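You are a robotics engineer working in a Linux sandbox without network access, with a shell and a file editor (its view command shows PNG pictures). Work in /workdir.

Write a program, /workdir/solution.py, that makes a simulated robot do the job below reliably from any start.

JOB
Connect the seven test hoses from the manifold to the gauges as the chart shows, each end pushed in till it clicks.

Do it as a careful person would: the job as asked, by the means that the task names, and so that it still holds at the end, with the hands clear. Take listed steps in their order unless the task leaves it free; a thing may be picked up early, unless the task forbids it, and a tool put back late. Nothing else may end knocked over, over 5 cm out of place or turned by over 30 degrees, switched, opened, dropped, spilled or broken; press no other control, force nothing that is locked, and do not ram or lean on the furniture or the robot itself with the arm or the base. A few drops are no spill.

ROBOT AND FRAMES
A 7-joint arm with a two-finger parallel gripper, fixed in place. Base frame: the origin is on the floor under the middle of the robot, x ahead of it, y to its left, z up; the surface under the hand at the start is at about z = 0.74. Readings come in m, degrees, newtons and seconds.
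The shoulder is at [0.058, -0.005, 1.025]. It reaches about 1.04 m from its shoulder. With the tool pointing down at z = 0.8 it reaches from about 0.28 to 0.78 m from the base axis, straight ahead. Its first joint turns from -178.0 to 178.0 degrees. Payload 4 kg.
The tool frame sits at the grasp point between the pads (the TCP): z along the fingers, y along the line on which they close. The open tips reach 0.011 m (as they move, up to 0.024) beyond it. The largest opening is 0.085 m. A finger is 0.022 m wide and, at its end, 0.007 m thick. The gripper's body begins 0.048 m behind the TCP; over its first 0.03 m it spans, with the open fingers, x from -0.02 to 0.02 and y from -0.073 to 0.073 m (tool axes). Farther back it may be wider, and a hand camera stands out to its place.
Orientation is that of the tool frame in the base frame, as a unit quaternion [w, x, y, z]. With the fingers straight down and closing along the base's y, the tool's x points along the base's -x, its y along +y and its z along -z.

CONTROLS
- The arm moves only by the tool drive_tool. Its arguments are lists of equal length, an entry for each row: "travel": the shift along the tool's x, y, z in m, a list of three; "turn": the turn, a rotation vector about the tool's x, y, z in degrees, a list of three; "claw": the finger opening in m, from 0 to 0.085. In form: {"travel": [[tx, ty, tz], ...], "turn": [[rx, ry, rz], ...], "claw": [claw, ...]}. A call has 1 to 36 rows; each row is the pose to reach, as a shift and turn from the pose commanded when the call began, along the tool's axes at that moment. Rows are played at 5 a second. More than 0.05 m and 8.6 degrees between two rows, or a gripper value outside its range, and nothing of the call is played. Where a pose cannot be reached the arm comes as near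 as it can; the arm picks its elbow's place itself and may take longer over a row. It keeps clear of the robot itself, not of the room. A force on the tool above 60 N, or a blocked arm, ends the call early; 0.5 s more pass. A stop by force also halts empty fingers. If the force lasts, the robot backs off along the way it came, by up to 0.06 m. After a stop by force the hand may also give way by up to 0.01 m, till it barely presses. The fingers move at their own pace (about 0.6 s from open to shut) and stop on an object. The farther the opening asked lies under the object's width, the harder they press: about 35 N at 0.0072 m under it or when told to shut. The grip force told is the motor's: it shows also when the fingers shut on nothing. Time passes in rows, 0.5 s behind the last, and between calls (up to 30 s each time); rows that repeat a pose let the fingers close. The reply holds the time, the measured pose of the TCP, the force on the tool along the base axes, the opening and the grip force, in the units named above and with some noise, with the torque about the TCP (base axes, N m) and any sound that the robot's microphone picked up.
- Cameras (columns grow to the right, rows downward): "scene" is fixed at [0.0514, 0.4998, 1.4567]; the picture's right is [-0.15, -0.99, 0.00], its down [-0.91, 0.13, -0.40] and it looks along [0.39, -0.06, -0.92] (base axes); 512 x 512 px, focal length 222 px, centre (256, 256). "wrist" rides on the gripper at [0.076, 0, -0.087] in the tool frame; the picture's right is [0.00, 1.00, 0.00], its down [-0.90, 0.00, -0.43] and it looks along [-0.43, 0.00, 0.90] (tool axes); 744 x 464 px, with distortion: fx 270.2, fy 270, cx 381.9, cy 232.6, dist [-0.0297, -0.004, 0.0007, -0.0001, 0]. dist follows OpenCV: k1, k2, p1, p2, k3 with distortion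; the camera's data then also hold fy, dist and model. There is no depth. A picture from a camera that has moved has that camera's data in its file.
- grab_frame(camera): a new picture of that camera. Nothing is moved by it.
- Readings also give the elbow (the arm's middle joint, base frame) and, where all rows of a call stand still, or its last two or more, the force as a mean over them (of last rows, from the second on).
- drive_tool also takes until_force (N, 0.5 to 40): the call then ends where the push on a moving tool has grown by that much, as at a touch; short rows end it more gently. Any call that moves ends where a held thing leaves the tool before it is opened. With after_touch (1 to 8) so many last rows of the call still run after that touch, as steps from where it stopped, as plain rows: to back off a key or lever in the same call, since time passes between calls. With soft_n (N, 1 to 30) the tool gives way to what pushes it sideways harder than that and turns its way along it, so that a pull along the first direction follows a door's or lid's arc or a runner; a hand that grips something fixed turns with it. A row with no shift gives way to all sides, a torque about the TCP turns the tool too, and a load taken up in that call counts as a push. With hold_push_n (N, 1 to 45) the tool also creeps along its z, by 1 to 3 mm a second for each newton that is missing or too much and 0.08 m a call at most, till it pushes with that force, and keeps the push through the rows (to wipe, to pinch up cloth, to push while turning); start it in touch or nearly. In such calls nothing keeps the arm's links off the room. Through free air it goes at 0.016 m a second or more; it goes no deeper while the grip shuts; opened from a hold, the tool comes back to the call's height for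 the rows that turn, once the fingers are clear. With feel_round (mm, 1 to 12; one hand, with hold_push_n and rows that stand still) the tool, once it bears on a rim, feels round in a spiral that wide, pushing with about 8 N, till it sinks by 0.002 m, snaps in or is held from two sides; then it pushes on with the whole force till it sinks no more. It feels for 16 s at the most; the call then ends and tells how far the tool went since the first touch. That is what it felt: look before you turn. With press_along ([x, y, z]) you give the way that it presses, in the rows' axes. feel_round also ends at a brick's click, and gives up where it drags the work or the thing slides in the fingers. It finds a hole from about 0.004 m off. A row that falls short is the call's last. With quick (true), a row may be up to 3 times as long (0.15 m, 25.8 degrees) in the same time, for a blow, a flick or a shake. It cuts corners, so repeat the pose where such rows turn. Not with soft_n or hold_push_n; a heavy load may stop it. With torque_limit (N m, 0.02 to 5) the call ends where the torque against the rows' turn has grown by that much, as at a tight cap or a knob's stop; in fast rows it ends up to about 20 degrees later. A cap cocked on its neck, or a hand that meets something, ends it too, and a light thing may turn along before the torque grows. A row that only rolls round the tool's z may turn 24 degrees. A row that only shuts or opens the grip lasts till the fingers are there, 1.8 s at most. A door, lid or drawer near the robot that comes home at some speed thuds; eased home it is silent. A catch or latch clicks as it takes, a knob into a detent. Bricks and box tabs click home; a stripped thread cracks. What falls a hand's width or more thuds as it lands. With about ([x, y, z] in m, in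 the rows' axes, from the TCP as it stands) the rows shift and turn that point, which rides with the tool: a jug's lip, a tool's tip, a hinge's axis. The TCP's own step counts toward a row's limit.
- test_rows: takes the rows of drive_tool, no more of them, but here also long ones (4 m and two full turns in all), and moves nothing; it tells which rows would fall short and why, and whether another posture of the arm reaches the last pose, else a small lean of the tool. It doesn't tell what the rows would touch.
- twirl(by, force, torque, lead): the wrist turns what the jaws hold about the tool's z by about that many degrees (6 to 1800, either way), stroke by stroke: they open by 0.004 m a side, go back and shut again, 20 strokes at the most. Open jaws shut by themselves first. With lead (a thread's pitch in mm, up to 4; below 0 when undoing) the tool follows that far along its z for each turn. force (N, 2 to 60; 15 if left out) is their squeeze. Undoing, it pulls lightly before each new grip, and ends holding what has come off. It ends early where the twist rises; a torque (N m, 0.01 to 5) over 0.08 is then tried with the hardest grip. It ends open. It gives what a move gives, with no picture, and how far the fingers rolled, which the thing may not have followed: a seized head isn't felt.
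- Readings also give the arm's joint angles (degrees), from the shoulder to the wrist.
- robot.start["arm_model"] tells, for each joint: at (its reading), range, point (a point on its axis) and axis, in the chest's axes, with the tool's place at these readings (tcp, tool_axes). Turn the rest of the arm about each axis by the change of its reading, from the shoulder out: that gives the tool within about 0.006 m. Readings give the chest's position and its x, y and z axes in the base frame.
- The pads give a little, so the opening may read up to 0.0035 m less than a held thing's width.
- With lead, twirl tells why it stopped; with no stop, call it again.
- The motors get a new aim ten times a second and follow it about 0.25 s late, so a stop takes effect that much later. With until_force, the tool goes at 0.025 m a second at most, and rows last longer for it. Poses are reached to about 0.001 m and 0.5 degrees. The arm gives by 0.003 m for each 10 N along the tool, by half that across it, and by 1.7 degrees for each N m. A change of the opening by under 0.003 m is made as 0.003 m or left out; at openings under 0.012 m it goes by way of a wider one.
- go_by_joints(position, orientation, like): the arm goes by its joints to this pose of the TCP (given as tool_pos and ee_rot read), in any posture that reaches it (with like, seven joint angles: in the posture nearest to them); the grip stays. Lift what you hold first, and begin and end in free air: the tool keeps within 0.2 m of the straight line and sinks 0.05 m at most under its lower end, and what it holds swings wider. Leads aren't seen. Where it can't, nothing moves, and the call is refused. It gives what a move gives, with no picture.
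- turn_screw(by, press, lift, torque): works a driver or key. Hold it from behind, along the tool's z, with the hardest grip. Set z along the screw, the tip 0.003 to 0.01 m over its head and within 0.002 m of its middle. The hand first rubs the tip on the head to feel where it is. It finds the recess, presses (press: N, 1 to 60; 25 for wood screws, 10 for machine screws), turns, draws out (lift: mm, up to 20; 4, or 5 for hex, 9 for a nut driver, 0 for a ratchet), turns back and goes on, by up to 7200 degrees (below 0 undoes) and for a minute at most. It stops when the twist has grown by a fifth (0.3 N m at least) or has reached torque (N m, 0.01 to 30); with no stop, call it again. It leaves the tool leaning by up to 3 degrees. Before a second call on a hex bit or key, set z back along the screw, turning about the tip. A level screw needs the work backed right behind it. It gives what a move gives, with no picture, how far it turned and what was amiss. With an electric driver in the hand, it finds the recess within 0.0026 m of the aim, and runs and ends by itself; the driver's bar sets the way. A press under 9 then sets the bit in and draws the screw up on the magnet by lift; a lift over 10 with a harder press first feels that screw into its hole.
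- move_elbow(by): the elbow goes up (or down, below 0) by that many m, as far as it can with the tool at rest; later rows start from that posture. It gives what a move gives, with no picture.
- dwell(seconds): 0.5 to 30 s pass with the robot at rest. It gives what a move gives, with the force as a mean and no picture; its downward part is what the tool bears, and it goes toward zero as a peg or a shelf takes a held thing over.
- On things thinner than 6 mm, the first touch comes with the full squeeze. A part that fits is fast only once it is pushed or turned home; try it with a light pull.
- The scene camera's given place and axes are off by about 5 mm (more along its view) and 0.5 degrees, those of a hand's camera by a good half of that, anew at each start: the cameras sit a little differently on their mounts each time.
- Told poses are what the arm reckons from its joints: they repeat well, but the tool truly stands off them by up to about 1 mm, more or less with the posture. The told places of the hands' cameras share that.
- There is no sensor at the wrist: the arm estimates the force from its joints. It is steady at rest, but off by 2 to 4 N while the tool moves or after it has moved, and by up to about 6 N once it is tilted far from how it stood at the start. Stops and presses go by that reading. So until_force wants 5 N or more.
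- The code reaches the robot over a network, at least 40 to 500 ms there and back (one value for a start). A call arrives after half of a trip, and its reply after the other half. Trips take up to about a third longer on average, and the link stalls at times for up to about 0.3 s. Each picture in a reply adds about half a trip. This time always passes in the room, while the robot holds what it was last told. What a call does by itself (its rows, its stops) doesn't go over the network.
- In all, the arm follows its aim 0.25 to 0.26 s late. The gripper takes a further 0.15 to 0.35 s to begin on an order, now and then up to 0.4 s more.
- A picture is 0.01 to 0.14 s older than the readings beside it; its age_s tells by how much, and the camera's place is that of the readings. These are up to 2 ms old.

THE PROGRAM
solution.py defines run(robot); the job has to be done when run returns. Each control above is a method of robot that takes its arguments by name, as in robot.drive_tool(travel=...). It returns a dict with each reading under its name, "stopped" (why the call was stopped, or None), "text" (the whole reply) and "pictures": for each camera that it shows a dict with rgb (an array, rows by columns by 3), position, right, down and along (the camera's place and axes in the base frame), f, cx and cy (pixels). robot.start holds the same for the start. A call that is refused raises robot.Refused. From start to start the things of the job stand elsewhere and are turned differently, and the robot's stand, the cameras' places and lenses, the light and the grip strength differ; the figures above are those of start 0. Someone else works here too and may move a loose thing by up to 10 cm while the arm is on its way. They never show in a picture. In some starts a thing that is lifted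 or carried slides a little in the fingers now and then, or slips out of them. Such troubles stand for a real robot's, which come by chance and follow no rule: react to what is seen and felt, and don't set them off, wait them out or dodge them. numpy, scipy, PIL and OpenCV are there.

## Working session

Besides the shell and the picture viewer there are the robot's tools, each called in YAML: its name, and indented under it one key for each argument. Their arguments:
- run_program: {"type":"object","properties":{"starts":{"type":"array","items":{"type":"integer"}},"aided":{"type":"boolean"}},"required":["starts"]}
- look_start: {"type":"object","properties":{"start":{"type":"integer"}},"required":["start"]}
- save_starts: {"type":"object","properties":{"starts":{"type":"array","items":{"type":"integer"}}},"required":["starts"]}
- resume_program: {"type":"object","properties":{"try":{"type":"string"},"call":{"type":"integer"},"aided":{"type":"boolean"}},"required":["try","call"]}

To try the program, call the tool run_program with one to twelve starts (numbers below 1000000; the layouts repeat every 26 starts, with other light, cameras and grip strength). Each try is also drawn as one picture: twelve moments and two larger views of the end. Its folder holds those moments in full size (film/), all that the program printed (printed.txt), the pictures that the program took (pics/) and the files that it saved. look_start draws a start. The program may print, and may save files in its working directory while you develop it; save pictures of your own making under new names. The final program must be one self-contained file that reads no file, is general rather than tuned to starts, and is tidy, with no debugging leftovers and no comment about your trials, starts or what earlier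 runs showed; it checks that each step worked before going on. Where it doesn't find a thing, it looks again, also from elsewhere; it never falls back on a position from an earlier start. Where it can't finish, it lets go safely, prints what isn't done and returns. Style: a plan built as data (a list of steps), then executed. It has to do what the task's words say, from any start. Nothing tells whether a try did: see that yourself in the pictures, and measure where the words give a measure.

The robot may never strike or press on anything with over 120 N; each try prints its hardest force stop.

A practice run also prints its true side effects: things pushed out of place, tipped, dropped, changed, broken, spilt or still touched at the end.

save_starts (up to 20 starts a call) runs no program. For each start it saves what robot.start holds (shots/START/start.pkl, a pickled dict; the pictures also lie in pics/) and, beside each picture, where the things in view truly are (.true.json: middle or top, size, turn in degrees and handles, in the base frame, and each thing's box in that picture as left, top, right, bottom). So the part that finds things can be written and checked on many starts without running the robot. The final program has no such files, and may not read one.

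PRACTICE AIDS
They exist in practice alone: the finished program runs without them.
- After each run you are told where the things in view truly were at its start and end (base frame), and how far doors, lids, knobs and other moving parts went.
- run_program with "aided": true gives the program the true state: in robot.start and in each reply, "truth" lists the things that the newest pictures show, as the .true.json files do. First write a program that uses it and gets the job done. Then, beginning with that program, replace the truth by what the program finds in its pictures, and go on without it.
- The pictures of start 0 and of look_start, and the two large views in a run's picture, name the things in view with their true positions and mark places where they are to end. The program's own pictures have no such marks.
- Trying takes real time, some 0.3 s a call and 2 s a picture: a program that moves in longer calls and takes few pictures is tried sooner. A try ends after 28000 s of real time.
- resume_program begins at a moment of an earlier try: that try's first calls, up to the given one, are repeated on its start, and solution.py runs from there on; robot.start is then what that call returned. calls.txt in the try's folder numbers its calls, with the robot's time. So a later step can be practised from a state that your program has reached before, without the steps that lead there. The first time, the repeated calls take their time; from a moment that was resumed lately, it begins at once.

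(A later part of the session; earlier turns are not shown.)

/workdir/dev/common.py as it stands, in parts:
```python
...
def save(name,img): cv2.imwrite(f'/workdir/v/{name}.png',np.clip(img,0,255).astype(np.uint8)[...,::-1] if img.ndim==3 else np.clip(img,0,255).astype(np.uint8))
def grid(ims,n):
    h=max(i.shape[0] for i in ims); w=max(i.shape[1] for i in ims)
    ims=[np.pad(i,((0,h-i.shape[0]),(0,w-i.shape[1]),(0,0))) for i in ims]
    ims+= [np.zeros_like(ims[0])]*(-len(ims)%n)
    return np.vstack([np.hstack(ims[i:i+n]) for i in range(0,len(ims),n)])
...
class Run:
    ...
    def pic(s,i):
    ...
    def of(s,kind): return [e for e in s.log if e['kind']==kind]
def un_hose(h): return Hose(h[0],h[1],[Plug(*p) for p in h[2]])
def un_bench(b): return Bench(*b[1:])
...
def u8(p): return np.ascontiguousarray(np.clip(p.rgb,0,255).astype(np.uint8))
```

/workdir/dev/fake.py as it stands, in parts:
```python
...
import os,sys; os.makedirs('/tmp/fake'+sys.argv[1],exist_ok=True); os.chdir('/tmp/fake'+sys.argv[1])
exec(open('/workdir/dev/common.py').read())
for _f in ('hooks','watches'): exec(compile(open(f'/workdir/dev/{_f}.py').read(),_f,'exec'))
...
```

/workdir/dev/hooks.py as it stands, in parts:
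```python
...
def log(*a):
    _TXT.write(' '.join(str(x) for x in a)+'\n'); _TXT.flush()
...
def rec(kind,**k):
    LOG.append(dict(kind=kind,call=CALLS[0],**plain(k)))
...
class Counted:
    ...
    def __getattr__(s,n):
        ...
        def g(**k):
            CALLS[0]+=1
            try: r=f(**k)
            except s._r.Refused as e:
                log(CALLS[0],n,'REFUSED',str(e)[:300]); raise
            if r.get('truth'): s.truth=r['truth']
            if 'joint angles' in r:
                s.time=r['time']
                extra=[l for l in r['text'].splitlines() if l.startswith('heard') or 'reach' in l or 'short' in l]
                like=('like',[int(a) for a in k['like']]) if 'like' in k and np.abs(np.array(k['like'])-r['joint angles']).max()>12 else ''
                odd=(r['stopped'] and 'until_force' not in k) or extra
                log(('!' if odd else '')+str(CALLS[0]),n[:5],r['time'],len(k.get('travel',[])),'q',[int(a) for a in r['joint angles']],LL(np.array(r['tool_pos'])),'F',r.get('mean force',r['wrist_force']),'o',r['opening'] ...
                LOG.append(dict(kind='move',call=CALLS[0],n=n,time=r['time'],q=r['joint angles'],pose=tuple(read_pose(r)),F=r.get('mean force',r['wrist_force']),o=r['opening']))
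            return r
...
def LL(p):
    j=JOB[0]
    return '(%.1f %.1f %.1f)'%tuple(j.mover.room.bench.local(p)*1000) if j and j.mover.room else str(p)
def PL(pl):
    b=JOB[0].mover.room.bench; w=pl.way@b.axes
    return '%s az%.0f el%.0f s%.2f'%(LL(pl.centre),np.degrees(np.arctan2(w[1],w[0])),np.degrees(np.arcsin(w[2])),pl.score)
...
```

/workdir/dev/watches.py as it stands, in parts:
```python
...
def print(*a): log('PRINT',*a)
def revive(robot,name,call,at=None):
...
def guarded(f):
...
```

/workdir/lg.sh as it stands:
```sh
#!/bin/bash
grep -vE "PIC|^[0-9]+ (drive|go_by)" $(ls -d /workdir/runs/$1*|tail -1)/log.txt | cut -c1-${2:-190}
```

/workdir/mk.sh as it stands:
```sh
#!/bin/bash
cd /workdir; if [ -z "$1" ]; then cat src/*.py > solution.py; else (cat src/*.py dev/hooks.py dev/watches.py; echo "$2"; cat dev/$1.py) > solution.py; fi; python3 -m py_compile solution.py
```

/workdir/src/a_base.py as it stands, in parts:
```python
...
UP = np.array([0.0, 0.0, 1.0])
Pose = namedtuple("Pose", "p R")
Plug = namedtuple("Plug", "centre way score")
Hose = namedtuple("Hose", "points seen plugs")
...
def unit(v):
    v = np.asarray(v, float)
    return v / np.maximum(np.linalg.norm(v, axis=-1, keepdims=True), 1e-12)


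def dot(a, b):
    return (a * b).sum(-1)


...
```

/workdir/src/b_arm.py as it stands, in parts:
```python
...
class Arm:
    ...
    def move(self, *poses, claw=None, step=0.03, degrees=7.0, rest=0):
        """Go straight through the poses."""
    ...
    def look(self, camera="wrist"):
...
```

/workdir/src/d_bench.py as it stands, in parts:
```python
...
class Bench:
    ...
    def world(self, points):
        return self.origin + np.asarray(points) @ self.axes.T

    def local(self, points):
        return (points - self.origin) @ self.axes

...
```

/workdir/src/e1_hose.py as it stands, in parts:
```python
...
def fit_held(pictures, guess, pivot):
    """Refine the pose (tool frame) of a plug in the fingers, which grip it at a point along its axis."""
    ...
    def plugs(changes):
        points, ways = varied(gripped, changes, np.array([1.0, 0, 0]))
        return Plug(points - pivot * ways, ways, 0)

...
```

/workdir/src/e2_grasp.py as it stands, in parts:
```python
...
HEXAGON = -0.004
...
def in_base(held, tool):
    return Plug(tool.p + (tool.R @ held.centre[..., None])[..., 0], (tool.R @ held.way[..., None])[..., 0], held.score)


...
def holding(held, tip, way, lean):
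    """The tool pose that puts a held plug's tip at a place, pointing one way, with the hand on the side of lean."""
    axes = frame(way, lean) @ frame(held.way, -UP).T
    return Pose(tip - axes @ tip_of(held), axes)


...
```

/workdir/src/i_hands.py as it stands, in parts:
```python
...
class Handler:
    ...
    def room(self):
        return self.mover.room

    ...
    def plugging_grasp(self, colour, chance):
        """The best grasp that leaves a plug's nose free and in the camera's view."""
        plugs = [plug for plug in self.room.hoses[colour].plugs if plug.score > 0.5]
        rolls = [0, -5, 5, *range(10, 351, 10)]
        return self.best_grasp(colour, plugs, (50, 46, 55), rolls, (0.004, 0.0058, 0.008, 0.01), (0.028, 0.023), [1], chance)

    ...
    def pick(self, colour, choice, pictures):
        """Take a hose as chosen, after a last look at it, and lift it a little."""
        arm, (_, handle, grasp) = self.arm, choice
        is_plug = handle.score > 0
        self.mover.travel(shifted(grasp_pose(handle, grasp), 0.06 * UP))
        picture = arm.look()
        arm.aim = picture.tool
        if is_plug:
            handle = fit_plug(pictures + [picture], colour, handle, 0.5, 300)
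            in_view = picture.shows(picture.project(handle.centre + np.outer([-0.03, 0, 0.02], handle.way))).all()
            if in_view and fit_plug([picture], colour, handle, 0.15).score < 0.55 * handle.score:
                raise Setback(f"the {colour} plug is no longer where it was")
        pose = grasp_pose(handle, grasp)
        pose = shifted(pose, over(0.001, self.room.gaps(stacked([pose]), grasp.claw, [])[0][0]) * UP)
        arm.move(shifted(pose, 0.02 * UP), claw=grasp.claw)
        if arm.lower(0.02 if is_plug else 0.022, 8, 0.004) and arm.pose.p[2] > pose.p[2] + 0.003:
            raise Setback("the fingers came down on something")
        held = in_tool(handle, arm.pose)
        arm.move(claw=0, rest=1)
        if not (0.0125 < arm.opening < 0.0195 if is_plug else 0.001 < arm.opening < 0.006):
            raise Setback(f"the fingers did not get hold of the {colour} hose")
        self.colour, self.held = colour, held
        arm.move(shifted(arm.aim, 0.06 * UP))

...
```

```bash
cd /workdir && ./lg.sh 022_start15 | tail -n +4
```

```text
< 33 survey 33.5s 
     red r3.13 (149.4 -67.1 7.5) az147 el-1 s0.82 | (129.0 -100.2 6.9) az147 el-2 s0.79
     blue r3.12 (-201.3 -83.2 6.7) az-34 el-0 s0.78 | (-179.0 -49.3 7.0) az-31 el0 s0.80
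     green r3.00 (-276.7 176.4 7.1) az32 el5 s0.81 | (-262.5 140.1 7.7) az-0 el-1 s0.78
     orange r3.18 (-183.2 91.2 8.6) az-6 el1 s0.81 | (-182.7 50.9 8.2) az-6 el0 s0.80
     yellow r2.96 (228.9 239.6 6.4) az-178 el3 s0.77 | (229.7 198.8 9.0) az-177 el4 s0.81
     white r3.05 (218.3 -55.9 7.4) az-165 el-1 s0.76 | (228.9 -91.3 7.3) az-168 el-2 s0.74
     black r2.38 (273.6 121.8 6.7) az-178 el-2 s0.65 | (275.3 81.6 9.3) az-177 el4 s0.52
===== 33 t=86 plug the white hose into E
< 37 locate 2.4s white 2 pics r2.93 (228.1 -90.9 7.7) az-169 el1 s0.80 | (218.3 -55.9 7.8) az-163 el4 s0.75 T(229.1 -91.7 7.0) tilt 90 T(218.0 -56.7 7.0) tilt 90
< 37 plugging_grasp 0.1s cost 0.9 (228.1 -90.9 7.7) az-169 el1 s0.80 tilt 50 roll 0 depth 5.8 claw 23 flip 1
< 43 pick 0.4s o 0.0172 [-4.3  0.1 23.9] pitch 40.1 yaw -0.2 0.75
< 49 bring 0.2s lean 170 trail (375.0 -85.0 0.0)
< 51 fit_held 0.3s [-4.7  0.  24.2] pitch 40.3 yaw 0.6 0.80 from [-4.3  0.1 23.9] pitch 40.1 yaw -0.2 0.75 T(44.8 -0.2 80.0) tilt 1 M(45.5 0.0 79.4)
< 53 fit_held 0.2s [-4.9  0.  24.6] pitch 40.7 yaw 0.5 0.79 from [-4.7  0.  24.2] pitch 40.3 yaw 0.6 0.80 T(44.8 0.8 72.0) tilt 0 M(45.6 0.6 71.7)
< 57 enter 0.6s depth 3.7 T(43.8 -0.2 64.0) tilt 3
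< 63 push 0.0s False depth 7.8 T(43.8 -0.2 60.0) tilt 2
!75 drive 178.2 3 q [16, 59, 1, 64, 35, 78, 49] (35.4 1.1 90.3) F [-1.1, -3.53, 20.66] o 0.0091 39.4  ['heard: snap'] 
< 76 push 0.0s True depth 14.3 T(45.8 -0.2 55.0) tilt 1
===== 79 t=184 plug the white hose into INLET
< 84 locate 1.6s white 2 pics r2.03 (283.2 54.9 6.6) az35 el-1 s0.73 T(45.8 -0.2 55.0) tilt 1 T(283.7 54.5 7.0) tilt 90
< 84 plugging_grasp 0.1s cost 1.5 (283.2 54.9 6.6) az35 el-1 s0.73 tilt 50 roll 0 depth 5.8 claw 23 flip 1
< 90 pick 0.3s o 0.0172 [-6.5 -0.1 25.9] pitch 40.1 yaw -0.3 0.78
< 96 bring 0.2s lean 180
< 98 fit_held 0.2s [-6.7 -0.1 27.7] pitch 35.6 yaw 0.4 0.70 from [-6.5 -0.1 25.9] pitch 40.1 yaw -0.3 0.78 T(135.4 130.1 79.0) tilt 4 M(136.3 130.7 78.1)
< 100 fit_held 0.2s [-6.6 -0.2 27.8] pitch 36.0 yaw 1.7 0.71 from [-6.7 -0.1 27.7] pitch 35.6 yaw 0.4 0.70 T(133.4 130.1 73.0) tilt 1 M(134.4 130.3 71.8)
< 103 enter 0.5s depth 4.3 T(134.4 130.1 64.0) tilt 0
< 108 push 0.0s False depth 7.9 T(134.4 130.1 61.0) tilt 1
!117 drive 259.6 4 q [7, 70, 1, 37, 39, 80, 73] (127.9 130.3 91.2) F [-5.33, -0.28, 17.69] o 0.0091 40.0  ['heard: snap'] 
< 118 push 0.0s True depth 13.5 T(134.4 130.1 55.0) tilt 0
===== 121 t=265 plug the black hose into G
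< 127 locate 1.3s black 2 pics r2.63 (272.7 122.4 6.2) az-178 el1 s0.79 | (274.8 82.5 6.6) az-179 el-0 s0.72 T(275.6 82.5 7.0) tilt 90 T(273.5 121.5 7.0) tilt 90
< 127 plugging_grasp 0.0s none
< 127 moving_grasp 0.1s cost 1.0 (274.8 82.5 6.6) az-179 el-0 s0.72 tilt 0 roll 0 depth 3.0 claw 28 flip 1
< 133 pick 0.3s o 0.0172 [ 0.9  0.5 21.3] pitch 89.6 yaw -0.3 0.66
< 133 resting_place 0.2s (240.0 -70.0 11.5) az180 el0 s0.66 trail (500.0 -70.0 7.5)
PRINT plug the black hose into G: the arm was stopped on its way
< 140 resting_place 0.2s (240.0 -70.0 11.5) az180 el0 s0.66 trail (500.0 -70.0 7.5)
!147 drive 316.5 2 q [-26, 45, 2, 83, 1, 49, 115] (274.8 -74.9 71.9) F [0.48, -0.96, -0.29] o 0.0304 0.0  ["out of reach, approached as far as the arm can: row 1 (row 1: the arm can't take t
< 148 recover 0.3s 
< 178 survey 5.4s 
     black r2.69 (305.6 -60.1 7.2) az176 el-1 s0.63 | (649.1 -52.1 10.9) az20 el15 s0.66
< 182 locate SETBACK the black hose was not found
PRINT plug the black hose into G: the black hose was not found
< 184 recover 0.0s 
< 214 survey 4.9s 
     black r2.61 (306.0 -59.8 7.1) az175 el-1 s0.60 | (645.4 -53.1 12.3) az8 el7 s0.62
< 218 locate SETBACK the black hose was not found
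PRINT plug the black hose into G: the black hose was not found
< 220 recover 0.0s 
< 230 locate 4.6s black 3 pics r2.49 (305.5 -59.4 6.7) az176 el1 s0.66 | (663.9 -45.1 5.8) az16 el1 s0.67 T(306.0 -60.5 7.0) tilt 90 T(664.9 -46.4 1.0) tilt 76
< 230 plugging_grasp 0.1s cost 2.3 (305.5 -59.4 6.7) az176 el1 s0.66 tilt 46 roll 5 depth 4.0 claw 28 flip 1
< 236 pick 0.4s o 0.0172 [-4.3  0.3 26. ] pitch 44.2 yaw 0.3 0.65
< 242 bring 0.2s lean -110 trail (465.0 -85.0 0.0)
< 244 fit_held 0.3s [-3.4 -0.2 25.5] pitch 52.5 yaw 0.8 0.60 from [-4.3  0.3 26. ] pitch 44.2 yaw 0.3 0.65 T(134.8 -0.9 79.0) tilt 1 M(134.7 -0.6 78.4)
< 246 fit_held 0.3s [-3.2 -0.  25.4] pitch 53.0 yaw 1.1 0.71 from [-3.4 -0.2 25.5] pitch 52.5 yaw 0.8 0.60 T(134.8 0.1 73.0) tilt 10 M(135.3 -0.1 72.4)
< 265 fit_held 0.3s [-2.8  0.3 25.1] pitch 54.3 yaw 2.7 0.69 from [-3.2 -0.  25.4] pitch 53.0 yaw 1.1 0.71 T(134.8 1.1 69.0) tilt 10 M(134.4 0.7 68.2)
< 285 enter 1.0s depth 3.7 T(133.8 -2.9 64.0) tilt 9
< 291 push 0.0s False depth 7.3 T(134.8 0.1 61.0) tilt 1
!302 drive 600.3 3 q [9, 39, 25, 123, 16, -21, 146] (131.8 -8.5 90.3) F [0.46, -2.4, 17.02] o 0.0088 40.2  ['heard: snap'] 
< 303 push 0.0s True depth 14.4 T(134.8 0.1 55.0) tilt 1
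```

```bash
cd /workdir && cat > dev/v_pics.py <<'EOF'
# v_pics.py RUN cols scale idx...
exec(open('/workdir/dev/common.py').read())
R=Run(sys.argv[1]); ims=[]
for i in sys.argv[4:]:
    p=R.pic(int(i)); im=cv2.resize(u8(p),None,fx=float(sys.argv[3]),fy=float(sys.argv[3]),interpolation=cv2.INTER_AREA); cv2.putText(im,i,(5,20),0,0.7,(255,0,255),2); ims.append(im)
save('m',grid(ims,int(sys.argv[2])))
EOF
grep -E "PIC|^[0-9]+ go_by" runs/022_start14/log.txt | sed -n '30,50p' | cut -c1-120; ls runs/022_start14/film; ls runs/022_start14/pics | head -20 | tr '\n' ' '; grep PIC runs/022_start14/log.txt | cut -d' ' -f1 | head -20| tr '\n' ' '
```

```text
31 PIC wrist
32 go_by 68.1 0 q [17, 47, 0, 60, -4, 62, 27] (286.9 119.4 163.8) F [-0.8, 0.9, -0.3] o 0.0296 0.0   
33 PIC wrist
34 go_by 91.0 0 q [-12, 29, -2, 108, -9, 38, 129] (344.8 -198.5 111.8) F [1.6, 0.5, -0.3] o 0.0296 0.0   
35 PIC wrist
36 go_by 93.6 0 q [1, 45, 1, 73, 1, 64, 98] (396.6 -82.2 118.0) F [-0.8, -0.3, 0.1] o 0.0296 0.1   
37 PIC wrist
38 go_by 99.3 0 q [-12, 68, -3, 53, -28, 100, 146] (303.6 -89.3 85.8) F [-1.7, 0.6, -0.3] o 0.0296 0.0   
39 PIC wrist
44 go_by 107.6 0 q [12, 50, 0, 49, 3, 107, 138] (281.6 -67.4 224.6) F [0.7, 0.9, -0.5] o 0.0173 37.8   
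45 go_by 110.0 0 q [36, 36, 1, 56, 35, 103, 123] (253.5 -33.2 367.6) F [1.2, -0.6, 0.0] o 0.0173 37.3   
46 go_by 111.6 0 q [18, 34, 0, 57, 23, 93, 116] (341.2 -58.0 333.7) F [0.4, 1.0, 0.7] o 0.0173 37.3   
47 go_by 114.0 0 q [33, 38, 0, 75, 28, 86, 83] (241.4 -61.2 231.0) F [1.7, 0.5, 1.9] o 0.0173 37.9   
48 go_by 116.4 0 q [53, 41, -1, 88, 33, 81, 50] (100.8 -65.0 169.5) F [1.7, -0.7, 0.7] o 0.0167 37.5   
49 go_by 117.6 0 q [62, 46, 0, 83, 36, 74, 43] (27.7 4.4 132.3) F [1.2, -0.7, -0.2] o 0.0167 38.0   
51 PIC wrist
53 PIC wrist
79 go_by 153.5 0 q [66, 43, -1, 75, 33, 85, 47] (-11.7 10.7 200.3) F [1.3, -0.4, -0.1] o 0.0296 0.0   
80 go_by 158.2 0 q [-11, 16, 0, 125, -45, 46, 88] (190.6 -167.5 175.7) F [-1.0, 1.8, -0.6] o 0.0296 0.1   
81 PIC wrist
82 go_by 162.0 0 q [12, 36, 0, 74, -1, 77, 33] (260.0 -49.0 205.5) F [-1.7, -0.8, 0.3] o 0.0296 0.1   
00_0s.png
01_14s.png
02_36s.png
03_91s.png
04_112s.png
05_131s.png
06_158s.png
07_190s.png
08_229s.png
09_280s.png
10_331s.png
11_389s.png
000_scene.json 000_scene.png 000_wrist.json 000_wrist.png 002_wrist.json 002_wrist.png 003_scene.json 003_scene.png 006_wrist.json 006_wrist.png 008_wrist.json 008_wrist.png 011_wrist.json 011_wrist.png 013_wrist.json 013_wrist.png 015_wrist.json 015_wrist.png 018_wrist.json 018_wrist.png 2 3 5 7 9 11 13 15 17 19 21 23 25 27 29 31 33 35 37 39 
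```

```bash
cd /workdir && export OMP_NUM_THREADS=1; grep PIC runs/022_start0/log.txt | cut -d' ' -f1 | tr '\n' ' '; python3 dev/v_pics.py 022_start0 2 1 76 78 169 171; python3 -c "import mujoco" ; which gcc cc g++ clang; python3 -c "import numba"
```

```text
2 3 5 7 9 11 13 15 17 19 21 23 25 27 29 31 33 35 37 39 51 53 76 78 80 92 94 121 123 125 137 139 169 171 173 185 187 which: no gcc in (/usr/local/sbin:/usr/local/bin:/usr/sbin:/usr/bin:/sbin:/bin)
which: no cc in (/usr/local/sbin:/usr/local/bin:/usr/sbin:/usr/bin:/sbin:/bin)
which: no g++ in (/usr/local/sbin:/usr/local/bin:/usr/sbin:/usr/bin:/sbin:/bin)
which: no clang in (/usr/local/sbin:/usr/local/bin:/usr/sbin:/usr/bin:/sbin:/bin)
Traceback (most recent call last):
  File "<string>", line 1, in <module>
    import numba
ModuleNotFoundError: No module named 'numba'
```

View /workdir/v/m.png

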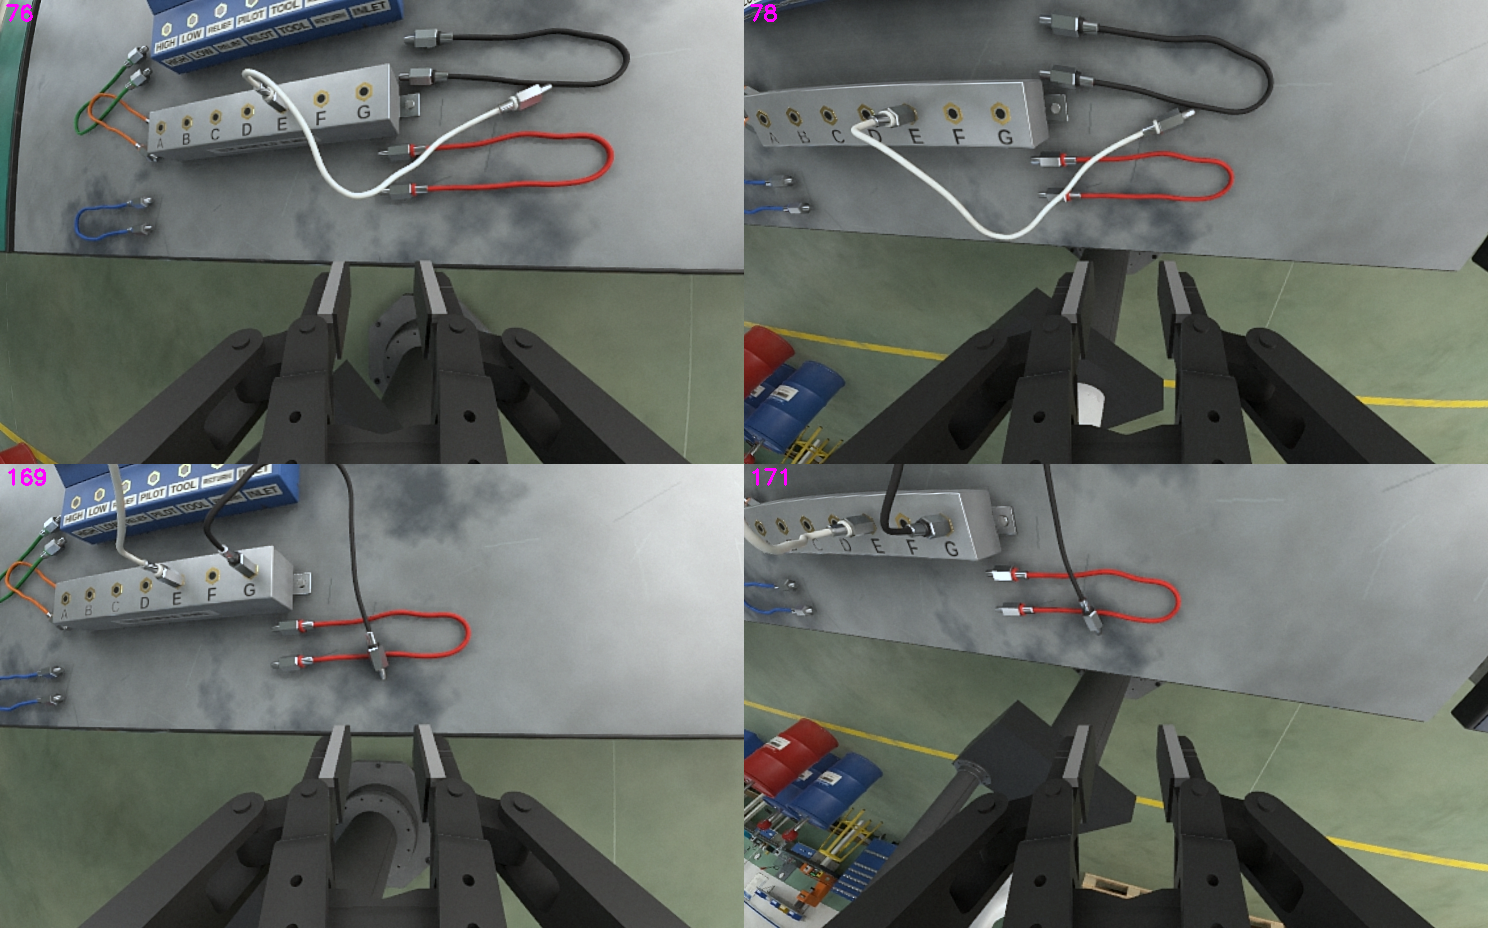

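```bash
cd /workdir
sed -i "s/o=r\['opening'\]))$/o=r['opening'],truth=[(t['name'],t['centre'],t.get('tilt')) for t in r.get('truth') or [] if 'hose' in t['name']]))/" dev/hooks.py
cat > dev/x4.py <<'EOF'
def run(robot):
    def go():
        j,s=revive(robot,'022_start0',37,'plugging_grasp')
        a,h,b=j.arm,j.hand,j.room.bench
        ch=h.plugging_grasp('white',0)
        h.pick('white',ch,[])
        def show(tag):
            a.look('scene'); a.move(rest=8); a.move(rest=1)
            T=[t for t in a.robot.truth if t['name'].startswith('white')]
            rec('hang',tag=tag,pose=a.pose,held=h.held,truth=T)
            log('HANG',tag,PL(in_base(h.held,a.pose)),[(t['name'][6:],LL(np.array(t['centre'])),t.get('tilt')) for t in T])
        pl=in_base(h.held,a.pose); w=unit(pl.way*[1,1,0])
        def at(p,el):
            e=np.radians(el); return holding(h.held,b.world(p),np.cos(e)*w-np.sin(e)*UP,np.sin(e)*w+np.cos(e)*UP)
        for z in (0.12,0.2,0.28,0.38):
            a.move(at((0.22,-0.08,z),0),step=0.02); show('lift%g'%z)
        for el in (20,40,60,75,90):
            a.move(at((0.22,-0.08,0.33),el),step=0.02,degrees=4); show('el%d'%el)
            h.held=fit_held([a.look()],h.held,HEXAGON)
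        for z in (0.25,0.2,0.15,0.1,0.06):
            a.move(at((0.22,-0.08,z),90),step=0.02); show('down%g'%z)
    guarded(go)
EOF
sed -i 's/handle = fit_plug(pictures + \[picture\]/handle = fit_plug(pictures + [picture]/' src/i_hands.py; ./mk.sh x4
```

```text
(no output)
```

resume_program:
  try: "022_start0"
  call: 37
  aided: true

```text
start 0: the program ran to its end; ended at 138 s after 19 calls; force stops 0; side effects: th white hose a is still touched; picture: runs/023_start0/film.png
truly, at the start (base frame, m): red test hose middle [0.469, 0.242, 0.743]; red hose plug middle [0.378, 0.301, 0.747], turned 126.0 degrees; red hose plug middle [0.406, 0.33, 0.747], turned 141.0 degrees; blue test hose middle [0.013, 0.634, 0.743]; blue hose plug middle [0.079, 0.549, 0.747], turned 139.0 degrees; blue hose plug middle [0.106, 0.58, 0.747], turned 147.0 degrees; yellow test hose middle [0.691, 0.388, 0.743]; yellow hose plug middle [0.593, 0.433, 0.747], turned 148.0 degrees; yellow hose plug middle [0.616, 0.466, 0.747], turned 145.0 degrees; green test hose middle [0.14, 0.784, 0.744]; green hose plug middle [0.229, 0.724, 0.748], turned -22.0 degrees; green hose plug middle [0.248, 0.761, 0.747], turned 175.0 degrees; white test hose middle [0.533, 0.184, 0.745]; white hose plug middle [0.432, 0.217, 0.747], turned 90.0 degrees; white hose plug middle [0.448, 0.25, 0.748], turned -27.0 degrees; orange test hose middle [0.155, 0.73, 0.745]
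truly, at the end (base frame, m): red test hose middle [0.469, 0.242, 0.743]; red hose plug middle [0.378, 0.301, 0.747], turned 125.0 degrees; red hose plug middle [0.406, 0.33, 0.747], turned 128.0 degrees; blue test hose middle [0.013, 0.634, 0.743]; blue hose plug middle [0.079, 0.549, 0.747], turned 139.0 degrees; blue hose plug middle [0.106, 0.58, 0.747], turned 147.0 degrees; yellow test hose middle [0.691, 0.388, 0.743]; yellow hose plug middle [0.593, 0.433, 0.747], turned 148.0 degrees; yellow hose plug middle [0.616, 0.466, 0.747], turned 145.0 degrees; green test hose middle [0.14, 0.784, 0.744]; green hose plug middle [0.229, 0.724, 0.748], turned -22.0 degrees; green hose plug middle [0.248, 0.761, 0.747], turned 175.0 degrees; white test hose middle [0.506, 0.206, 0.948]; white hose plug middle [0.449, 0.256, 1.089], turned 141.0 degrees; white hose plug middle [0.516, 0.213, 0.765], turned 163.0 degrees; orange test hose middle [0.155, 0.73, 0.745]
EXC <run_path>.Setback: the hand was stopped or fell short
seated 0 t 138.0 calls 56
```

```bash
cd /workdir; ./lg.sh 023 300
```

```text
< 37 plugging_grasp 0.1s cost 1.4 (262.3 -110.7 8.2) az-163 el2 s0.77 tilt 50 roll 0 depth 5.8 claw 23 flip 1
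< 43 pick 0.3s o 0.0173 [-3.8  0.3 24.4] pitch 39.5 yaw 0.2 0.77
HANG lift0.12 (244.4 -72.6 119.4) az-164 el0 s0.77 [('test hose', '(340.9 -38.1 56.0)', None), ('hose plug', '(245.4 -72.6 119.0)', 94), ('hose plug', '(243.3 -66.3 8.0)', 87)]
HANG lift0.2 (245.3 -72.1 199.2) az-164 el0 s0.77 [('test hose', '(338.0 -52.2 107.0)', None), ('hose plug', '(246.1 -71.9 199.0)', 95), ('hose plug', '(244.7 -70.5 12.0)', 70)]
HANG lift0.28 (245.2 -72.2 279.3) az-164 el0 s0.77 [('test hose', '(345.8 -52.9 172.0)', None), ('hose plug', '(246.1 -71.9 279.0)', 95), ('hose plug', '(297.7 -43.0 23.0)', 31)]
!56 drive 138.0 6 q [-4, 57, -60, 41, -1, 117, 103] (262.0 -67.5 368.3) F [-0.1, 1.3, -0.3] o 0.0173 34.7  ['out of reach, approached as far as the arm can: row 5 (row 5: joint 6 at its end (1 is at the shoulder); short by 0.013 m and 1.0 degrees)'] 
Traceback (most recent call last):
  File "solution.py", line 1625, in guarded
    try: f()
         ~^^
  File "solution.py", line 1651, in go
    a.move(at((0.22,-0.08,z),0),step=0.02); show('lift%g'%z)
    ~~~~~~^^^^^^^^^^^^^^^^^^^^^^^^^^^^^^^^
  File "solution.py", line 250, in move
    raise Setback("the hand was stopped or fell short")
<run_path>.Setback: the hand was stopped or fell short
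```

```bash
cd /workdir && python3 - <<'EOF'
s=open('dev/x4.py').read()
a=s.index("        for z in (0.12"); b=s.index("    guarded")
s=s[:a]+'''        a.move(at((0.22,-0.08,0.25),0),step=0.03)
        for el in (20,40,60,75,90):
            a.move(at((0.22,-0.08,0.335-0.0005*el),el),step=0.02,degrees=4); show('el%d'%el)
            h.held=fit_held([a.look()],h.held,HEXAGON)
        for z in (0.25,0.2,0.15,0.11,0.075):
            a.move(at((0.22,-0.08,z),90),step=0.02); show('down%g'%z)
'''+s[b:]
open('dev/x4.py','w').write(s)
EOF
./mk.sh x4
```

```text
(no output)
```

resume_program:
  try: "022_start0"
  call: 37
  aided: true

```text
start 0: the program ran to its end; ended at 182 s after 52 calls; force stops 0; side effects: th white hose a is still touched; picture: runs/024_start0/film.png
truly, at the start (base frame, m): red test hose middle [0.469, 0.242, 0.743]; red hose plug middle [0.378, 0.301, 0.747], turned 126.0 degrees; red hose plug middle [0.406, 0.33, 0.747], turned 141.0 degrees; blue test hose middle [0.013, 0.634, 0.743]; blue hose plug middle [0.079, 0.549, 0.747], turned 139.0 degrees; blue hose plug middle [0.106, 0.58, 0.747], turned 147.0 degrees; yellow test hose middle [0.691, 0.388, 0.743]; yellow hose plug middle [0.593, 0.433, 0.747], turned 148.0 degrees; yellow hose plug middle [0.616, 0.466, 0.747], turned 145.0 degrees; green test hose middle [0.14, 0.784, 0.744]; green hose plug middle [0.229, 0.724, 0.748], turned -22.0 degrees; green hose plug middle [0.248, 0.761, 0.747], turned 175.0 degrees; white test hose middle [0.533, 0.184, 0.745]; white hose plug middle [0.432, 0.217, 0.747], turned 90.0 degrees; white hose plug middle [0.448, 0.25, 0.748], turned -27.0 degrees; orange test hose middle [0.155, 0.73, 0.745]
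truly, at the end (base frame, m): red test hose middle [0.47, 0.244, 0.743]; red hose plug middle [0.378, 0.301, 0.747], turned 113.0 degrees; red hose plug middle [0.407, 0.333, 0.747], turned 133.0 degrees; blue test hose middle [0.013, 0.634, 0.743]; blue hose plug middle [0.079, 0.549, 0.747], turned 139.0 degrees; blue hose plug middle [0.106, 0.58, 0.747], turned 147.0 degrees; yellow test hose middle [0.691, 0.388, 0.743]; yellow hose plug middle [0.593, 0.433, 0.747], turned 148.0 degrees; yellow hose plug middle [0.616, 0.466, 0.747], turned 145.0 degrees; green test hose middle [0.14, 0.784, 0.744]; green hose plug middle [0.229, 0.724, 0.748], turned -22.0 degrees; green hose plug middle [0.248, 0.761, 0.747], turned 175.0 degrees; white test hose middle [0.48, 0.188, 0.862]; white hose plug middle [0.424, 0.268, 0.839], turned -28.0 degrees; white hose plug middle [0.504, 0.229, 0.758], turned -142.0 degrees; orange test hose middle [0.155, 0.73, 0.745]
seated 0 t 182.2 calls 89
```

```bash
cd /workdir; ./lg.sh 024 300 | sed 's/test hose/mid/; s/hose plug//g'; python3 - <<'EOF'
import cv2,glob,numpy as np
fs=sorted(glob.glob('/workdir/runs/024_start0/pics/*_scene.png'))[-10:]
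ims=[cv2.resize(cv2.imread(f)[130:300,260:400],None,fx=2.2,fy=2.2,interpolation=cv2.INTER_CUBIC) for f in fs]
cv2.imwrite('/workdir/v/m.png',np.vstack([np.hstack(ims[:5]),np.hstack(ims[5:])]))
EOF
```

```text
< 37 plugging_grasp 0.1s cost 1.4 (262.3 -110.7 8.2) az-163 el2 s0.77 tilt 50 roll 0 depth 5.8 claw 23 flip 1
< 43 pick 0.2s o 0.0173 [-2.6  0.6 23.8] pitch 39.9 yaw 0.2 0.73
HANG el20 (243.1 -73.5 333.3) az-163 el-20 s0.73 [('mid', '(318.9 -64.2 212.0)', None), ('', '(243.3 -73.4 333.0)', 70), ('', '(316.8 -46.5 30.0)', 4)]
< 49 fit_held 0.2s [-2.8 -0.2 23.2] pitch 41.5 yaw -0.3 0.63 from [-2.6  0.6 23.8] pitch 39.9 yaw 0.2 0.73 T(243.3 -73.4 333.0) tilt 70 M(243.2 -74.3 333.9)
HANG el40 (239.5 -74.9 330.0) az-163 el-40 s0.63 [('mid', '(314.0 -64.9 225.0)', None), ('', '(239.0 -74.8 329.0)', 49), ('', '(316.1 -47.2 44.0)', 3)]
< 54 fit_held 0.3s [-2.4  0.3 23.1] pitch 43.2 yaw 0.6 0.72 from [-2.8 -0.2 23.2] pitch 41.5 yaw -0.3 0.63 T(239.0 -74.8 329.0) tilt 49 M(238.3 -74.6 330.2)
HANG el60 (233.1 -76.3 325.9) az-164 el-60 s0.72 [('mid', '(299.8 -67.7 236.0)', None), ('', '(233.4 -76.2 325.0)', 27), ('', '(302.7 -49.3 55.0)', 3)]
< 59 fit_held 0.2s [-2.6  0.2 23.8] pitch 38.9 yaw 0.5 0.73 from [-2.4  0.3 23.1] pitch 43.2 yaw 0.6 0.72 T(233.4 -76.2 325.0) tilt 27 M(232.7 -76.5 325.5)
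HANG el75 (227.4 -78.8 321.0) az-163 el-75 s0.73 [('mid', '(285.0 -72.7 235.0)', None), ('', '(227.7 -79.0 321.0)', 16), ('', '(285.7 -55.0 55.0)', 4)]
< 64 fit_held 0.3s [-2.5  0.4 23.9] pitch 39.3 yaw -0.1 0.76 from [-2.6  0.2 23.8] pitch 38.9 yaw 0.5 0.73 T(227.7 -79.0 321.0) tilt 16 M(227.0 -78.7 321.0)
HANG el90 (220.6 -80.0 314.2) az172 el-90 s0.76 [('mid', '(268.7 -77.6 234.0)', None), ('', '(220.6 -80.4 314.0)', 2), ('', '(270.1 -59.2 53.0)', 3)]
< 69 fit_held 0.3s [-3.1  0.3 24.6] pitch 40.6 yaw -0.1 0.75 from [-2.5  0.4 23.9] pitch 39.3 yaw -0.1 0.76 T(220.6 -80.4 314.0) tilt 2 M(221.0 -80.3 314.3)
HANG down0.25 (220.6 -80.8 274.3) az-62 el-90 s0.75 [('mid', '(278.6 -76.2 202.0)', None), ('', '(219.9 -81.1 274.0)', 1), ('', '(292.1 -50.0 25.0)', 4)]
HANG down0.2 (220.8 -80.1 224.6) az-62 el-90 s0.75 [('mid', '(299.8 -84.7 183.0)', None), ('', '(220.6 -80.4 225.0)', 1), ('', '(297.7 -51.5 25.0)', 14)]
HANG down0.15 (220.9 -80.4 174.1) az-62 el-90 s0.75 [('mid', '(313.3 -81.2 163.0)', None), ('', '(219.9 -81.1 174.0)', 1), ('', '(302.7 -50.8 24.0)', 26)]
HANG down0.11 (220.8 -80.1 134.4) az-62 el-90 s0.75 [('mid', '(316.8 -90.4 144.0)', None), ('', '(219.2 -80.4 134.0)', 1), ('', '(307.6 -54.3 21.0)', 39)]
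HANG down0.075 (221.1 -80.1 99.5) az-62 el-90 s0.75 [('mid', '(316.8 -97.4 122.0)', None), ('', '(220.6 -80.4 99.0)', 1), ('', '(304.8 -51.5 18.0)', 51)]
```

View /workdir/v/m.png

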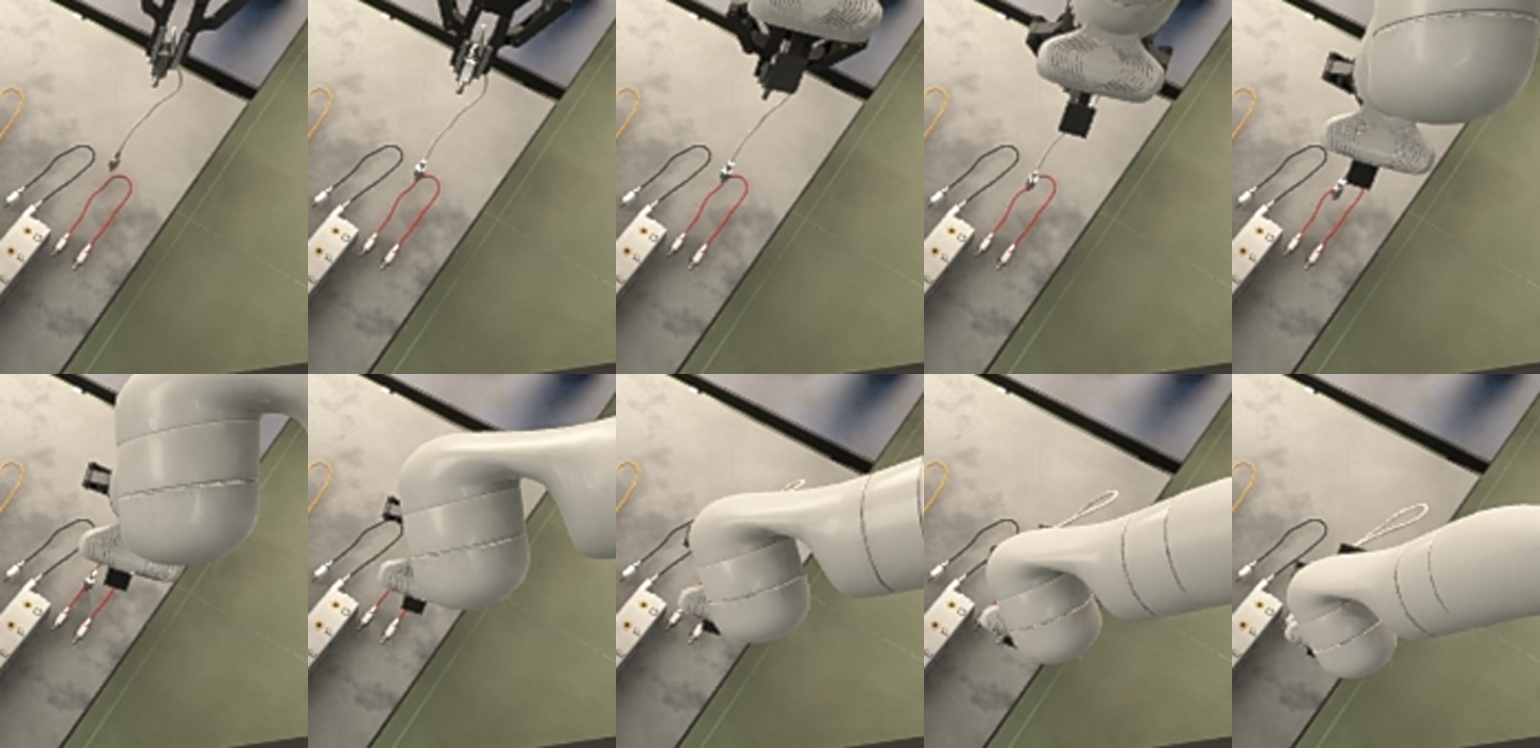

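```bash
cd /workdir
cat > dev/rod.py <<'EOF'
# offline rod simulator (bench frame, table z=0)
from scipy.interpolate import splprep, splev
from scipy.linalg import cho_factor, cho_solve
def skew(v):
    z=np.zeros(v.shape[:-1]); x,y,w=np.moveaxis(v,-1,0)
    return np.stack([np.stack([z,-w,y],-1),np.stack([w,z,-x],-1),np.stack([-y,x,z],-1)],-2)
def rest_turns(hose,k,N=24):
    """planar joint angles from plug k to the other"""
    a,b=hose.plugs[k],hose.plugs[1-k]; pts=hose.points[:,:2]
    fa,fb=(a.centre-0.025*a.way)[:2],(b.centre-0.025*b.way)[:2]
    if np.linalg.norm(pts[0]-fa)>np.linalg.norm(pts[0]-fb): pts=pts[::-1]
    i=np.linalg.norm(pts[:15]-fa,axis=1).argmin(); j=len(pts)-15+np.linalg.norm(pts[-15:]-fb,axis=1).argmin()
    pts=np.vstack([fa,pts[i+1:j],fb])
    tck,_=splprep(pts.T,s=len(pts)*0.0006**2); f=np.array(splev(np.linspace(0,1,400),tck)).T
    s=np.r_[0,np.cumsum(np.linalg.norm(np.diff(f,axis=0),axis=1))]; n=np.stack([np.interp(np.linspace(0,s[-1],N+1),s,f[:,d]) for d in (0,1)],1)
    d=np.vstack([-a.way[:2],np.diff(n,axis=0),b.way[:2]]); return np.diff(np.unwrap(np.arctan2(d[:,1],d[:,0]))),s[-1]
class Rod:
    # frames: x along the hose away from the root plug, z = 'up' at rest
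    def __init__(s,turns,L=0.336,ell=0.017,rho=0.5,gj=0.77,mu=0.6,damp=0.05,solid=None):
        s.n=len(turns); s.h=L/(s.n-1); s.rest=Rotation.from_rotvec(np.outer(turns,[0,0,1])).as_matrix(); s.rel=s.rest.copy()
        s.len=np.r_[np.full(s.n-1,s.h),0.05]; g=9.81
        s.K=np.tile([gj,1,1],s.n)*ell**2*g/s.h; s.damp=damp; s.mu=mu
        s.body=np.r_[np.arange(s.n-1),[s.n-1]*4]; s.off=np.r_[np.full(s.n-1,s.h),0.004,0.021,0.033,0.0465]
        s.rad=np.r_[np.full(s.n-1,0.0025),0.0044,0.0075,0.0075,0.0035]; s.m=np.r_[np.full(s.n-1,rho/(s.n-1)),0.15,0.4,0.35,0.1]
        s.mask=(np.arange(s.n)[None]<=s.body[:,None]); s.solid=solid; s.x=None; s.N=np.zeros(len(s.m)); s.tip=None
    def fk(s,root):
        R=np.empty((s.n,3,3)); c=root.R
        for i in range(s.n): c=c@s.rel[i]; R[i]=c
        o=root.p+np.vstack([np.zeros(3),np.cumsum(R[:-1,:,0]*s.len[:-1,None],0)])
        return R,o,o[s.body]+R[s.body,:,0]*s.off[:,None]
    def gap(s,x):
        if s.solid is None: return x[:,2]-s.rad,np.tile(UP,(len(x),1))
        d=s.solid(x[None]+np.vstack([np.zeros(3),1e-4*np.eye(3)])[:,None]); return d[0]-s.rad,unit((d[1:]-d[0]).T)
    def step(s,root,dt=0.02,iters=3,drag=0.0,tip=None):
        if s.x is None: s.x=s.fk(root)[2]; s.v=np.zeros_like(s.x); s.anchor=s.x.copy()
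        pred=s.x+dt*s.v*(1-drag)-9.81*dt*dt*UP; w0=Rotation.from_matrix(s.rest.transpose(0,2,1)@s.rel).as_rotvec().ravel(); kc=2e4
        for it in range(iters):
            R,o,x=s.fk(root); w=Rotation.from_matrix(s.rest.transpose(0,2,1)@s.rel).as_rotvec().ravel() if it else w0
            J=(-skew(x[:,None]-o[None])@R[None])*s.mask[:,:,None,None]; J=J.transpose(0,2,1,3).reshape(len(x),3,-1)
            gap,nr=s.gap(x); N=kc*np.maximum(-gap,0); near=(gap<0)|((gap<0.0005)&(s.N>0))|(gap+dot(pred-x,nr)<0)&(it==0)&(dot(s.v,nr)<-0.02)
            nn=nr[:,:,None]*nr[:,None]; T=np.eye(3)-nn
            slip=((x-s.anchor)[:,None]@T)[:,0]; kf=s.mu*s.N/np.maximum(np.linalg.norm(slip,axis=1),3e-4)
            W=(s.m/dt**2)[:,None,None]*np.eye(3)+(kc*near)[:,None,None]*nn+kf[:,None,None]*T
            f=(s.m/dt**2)[:,None]*(pred-x)+(np.where(near,-kc*gap,0))[:,None]*nr-kf[:,None]*slip
            Jf=J.reshape(-1,J.shape[-1]); H=Jf.T@(W@J).reshape(Jf.shape)+np.diag(s.K*(1+s.damp/dt)); b=Jf.T@f.ravel()-s.K*(w+s.damp/dt*(w-w0))
            if tip is not None:
                Jp=(-skew(o[-1]-o)@R).transpose(1,0,2).reshape(3,-1); Jr=R.transpose(1,0,2).reshape(3,-1)
                H+=1e5*Jp.T@Jp+20*Jr.T@Jr; b+=1e5*Jp.T@(tip.p-o[-1])+20*Jr.T@Rotation.from_matrix(tip.R@R[-1].T).as_rotvec()
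            d=cho_solve(cho_factor(H,check_finite=False),b,check_finite=False).reshape(-1,3); d*=min(1,0.3/max(abs(d).max(),1e-9))
            s.rel=s.rel@Rotation.from_rotvec(d).as_matrix()
            s.N=np.where(near,np.maximum(-kc*(gap+dot(J@d.ravel(),nr)),0),0)
        s.R,s.o,x=s.fk(root); s.v=(x-s.x)/dt; s.x=x; s.root=root
        slip=x-s.anchor; n=np.linalg.norm(slip,axis=1,keepdims=True); s.anchor=np.where(s.N[:,None]>0,x-slip*np.minimum(1,3e-4/np.maximum(n,1e-9)),x)
    def go(s,root,T,dt=0.025,**k):
        a=s.root; w=Rotation.from_matrix(a.R.T@root.R).as_rotvec(); n=max(int(T/dt),1)
        for i in range(1,n+1):
            u=i/n; u=u*u*(3-2*u); s.step(Pose(a.p+u*(root.p-a.p),a.R@Rotation.from_rotvec(u*w).as_matrix()),dt,**k)
    @property
    def plug(s): return Plug(s.o[-1]+0.025*s.R[-1,:,0],s.R[-1,:,0],0)
def root_of(centre,way,up):
    x=-unit(way); z=unit(up-x*dot(up,x)); return Pose(np.array(centre)+0.025*x,np.stack([x,np.cross(z,x),z],1))
def say(p): return '(%.0f %.0f %.0f) az%.0f tilt%.0f'%(*(p.centre*1000),np.degrees(np.arctan2(p.way[1],p.way[0])),np.degrees(np.arccos(-p.way[2])))
def to_bench(b,h): return Hose(b.local(h.points),h.seen,[Plug(b.local(p.centre),p.way@b.axes,p.score) for p in h.plugs])
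EOF
cat > dev/t_rod.py <<'EOF'
exec(open('/workdir/dev/common.py').read()); exec(open('/workdir/dev/rod.py').read())
R=Run('022_start0'); s=[e for e in R.of('state') if e['at']=='plugging_grasp'][0]['state']; b=un_bench(s['bench'])
h=to_bench(b,un_hose(s['hoses']['white'])); k=int(h.plugs[1].centre[1]<h.plugs[0].centre[1])
turns,L=rest_turns(h,k); print(L,np.degrees(turns).round())
hang=Run('024').of('hang')
def sim(**kw):
    r=Rod(turns,**kw); a=h.plugs[k]; w=unit(a.way*[1,1,0]); r.step(root_of(a.centre,w,UP)); out=[]
    r.go(root_of([0.245,-0.072,0.25],w,UP),3,drag=0.1)
    for e in hang:
        tool=Pose(*e['pose']); p=in_base(Plug(*e['held']),tool); up=tool.R[:,0]@b.axes
        r.go(root_of(b.local(p.centre),p.way@b.axes,up),1.5,drag=0.1); r.go(r.root,1,drag=0.1)
        T=[t for t in e['truth'] if 'plug' in t['name']][-1]
        out.append((e['tag'],say(r.plug),(b.local(np.array(T['centre']))*1000).round(),T['tilt'],(r.x[:-4].mean(0)*1000).round(),(r.o[12]*1000).round(),(b.local(np.array(e['truth'][0]['centre']))*1000).round()))
    return out
for kw in eval(sys.argv[1]):
    t=time.time(); o=sim(**kw); print(kw,time.time()-t)
    for x in o: print('  ',*x)
EOF
export OMP_NUM_THREADS=1 OPENBLAS_NUM_THREADS=1; python3 dev/t_rod.py "[dict(ell=0.02),dict(ell=0.03)]"
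```

```text
0.3295356728543759 [-3. -0. -0. -0. -0.  0.  0.  2.  5.  8. 22. 42. 38. 33. 17. 10.  8.  4.  1. -1. -1. -1. -1. -1.  2.]
{'ell': 0.02} 1.6296358108520508
   el20 (252 -71 16) az-159 tilt55 [317. -47.  30.] 4 [295. -65. 182.] [308. -79. 189.] [319. -64. 212.]
   el40 (250 -72 18) az-159 tilt44 [316. -47.  44.] 3 [289. -67. 190.] [300. -81. 197.] [314. -65. 225.]
   el60 (248 -73 21) az-161 tilt35 [303. -49.  55.] 3 [279. -72. 196.] [288. -86. 203.] [300. -68. 236.]
   el75 (247 -74 22) az-166 tilt30 [286. -55.  55.] 4 [271. -77. 199.] [278. -93. 206.] [285. -73. 235.]
   el90 (245 -83 21) az146 tilt32 [270. -59.  53.] 3 [ 255. -101.  198.] [ 244. -112.  205.] [269. -78. 234.]
   down0.25 (246 -95 10) az120 tilt72 [292. -50.  25.] 4 [ 249. -123.  164.] [ 235. -121.  169.] [279. -76. 202.]
   down0.2 (246 -95 7) az115 tilt88 [298. -51.  25.] 14 [ 245. -144.  134.] [ 222. -161.  139.] [300. -85. 183.]
   down0.15 (246 -95 7) az115 tilt90 [303. -51.  24.] 26 [ 244. -159.  107.] [ 221. -194.  112.] [313. -81. 163.]
   down0.11 (246 -95 7) az115 tilt92 [308. -54.  21.] 39 [ 234. -163.   82.] [ 203. -200.   81.] [317. -90. 144.]
   down0.075 (247 -95 7) az94 tilt92 [305. -51.  18.] 51 [ 206. -158.   54.] [ 159. -179.   43.] [317. -97. 122.]
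{'ell': 0.03} 1.4095818996429443
   el20 (245 -63 22) az-169 tilt29 [317. -47.  30.] 4 [296. -65. 191.] [322. -79. 196.] [319. -64. 212.]
   el40 (243 -63 23) az-170 tilt22 [316. -47.  44.] 3 [286. -66. 197.] [307. -80. 203.] [314. -65. 225.]
   el60 (242 -64 24) az-174 tilt16 [303. -49.  55.] 3 [275. -69. 202.] [290. -84. 208.] [300. -68. 236.]
   el75 (245 -64 24) az-179 tilt12 [286. -55.  55.] 4 [268. -72. 204.] [282. -87. 211.] [285. -73. 235.]
   el90 (244 -65 25) az166 tilt10 [270. -59.  53.] 3 [260. -79. 204.] [270. -97. 212.] [269. -78. 234.]
   down0.25 (248 -61 23) az-155 tilt22 [292. -50.  25.] 4 [281. -57. 192.] [317. -57. 201.] [279. -76. 202.]
   down0.2 (245 -49 18) az-106 tilt46 [298. -51.  25.] 14 [262.  -8. 169.] [288.  28. 185.] [300. -85. 183.]
   down0.15 (230 -47 10) az-58 tilt72 [303. -51.  24.] 26 [190.   2. 136.] [165.  45. 155.] [313. -81. 163.]
   down0.11 (226 -52 9) az-11 tilt75 [308. -54.  21.] 39 [145. -45. 113.] [ 89. -32. 130.] [317. -90. 144.]
   down0.075 (226 -54 7) az4 tilt88 [305. -51.  18.] 51 [139. -77.  86.] [ 79. -90. 100.] [317. -97. 122.]
```

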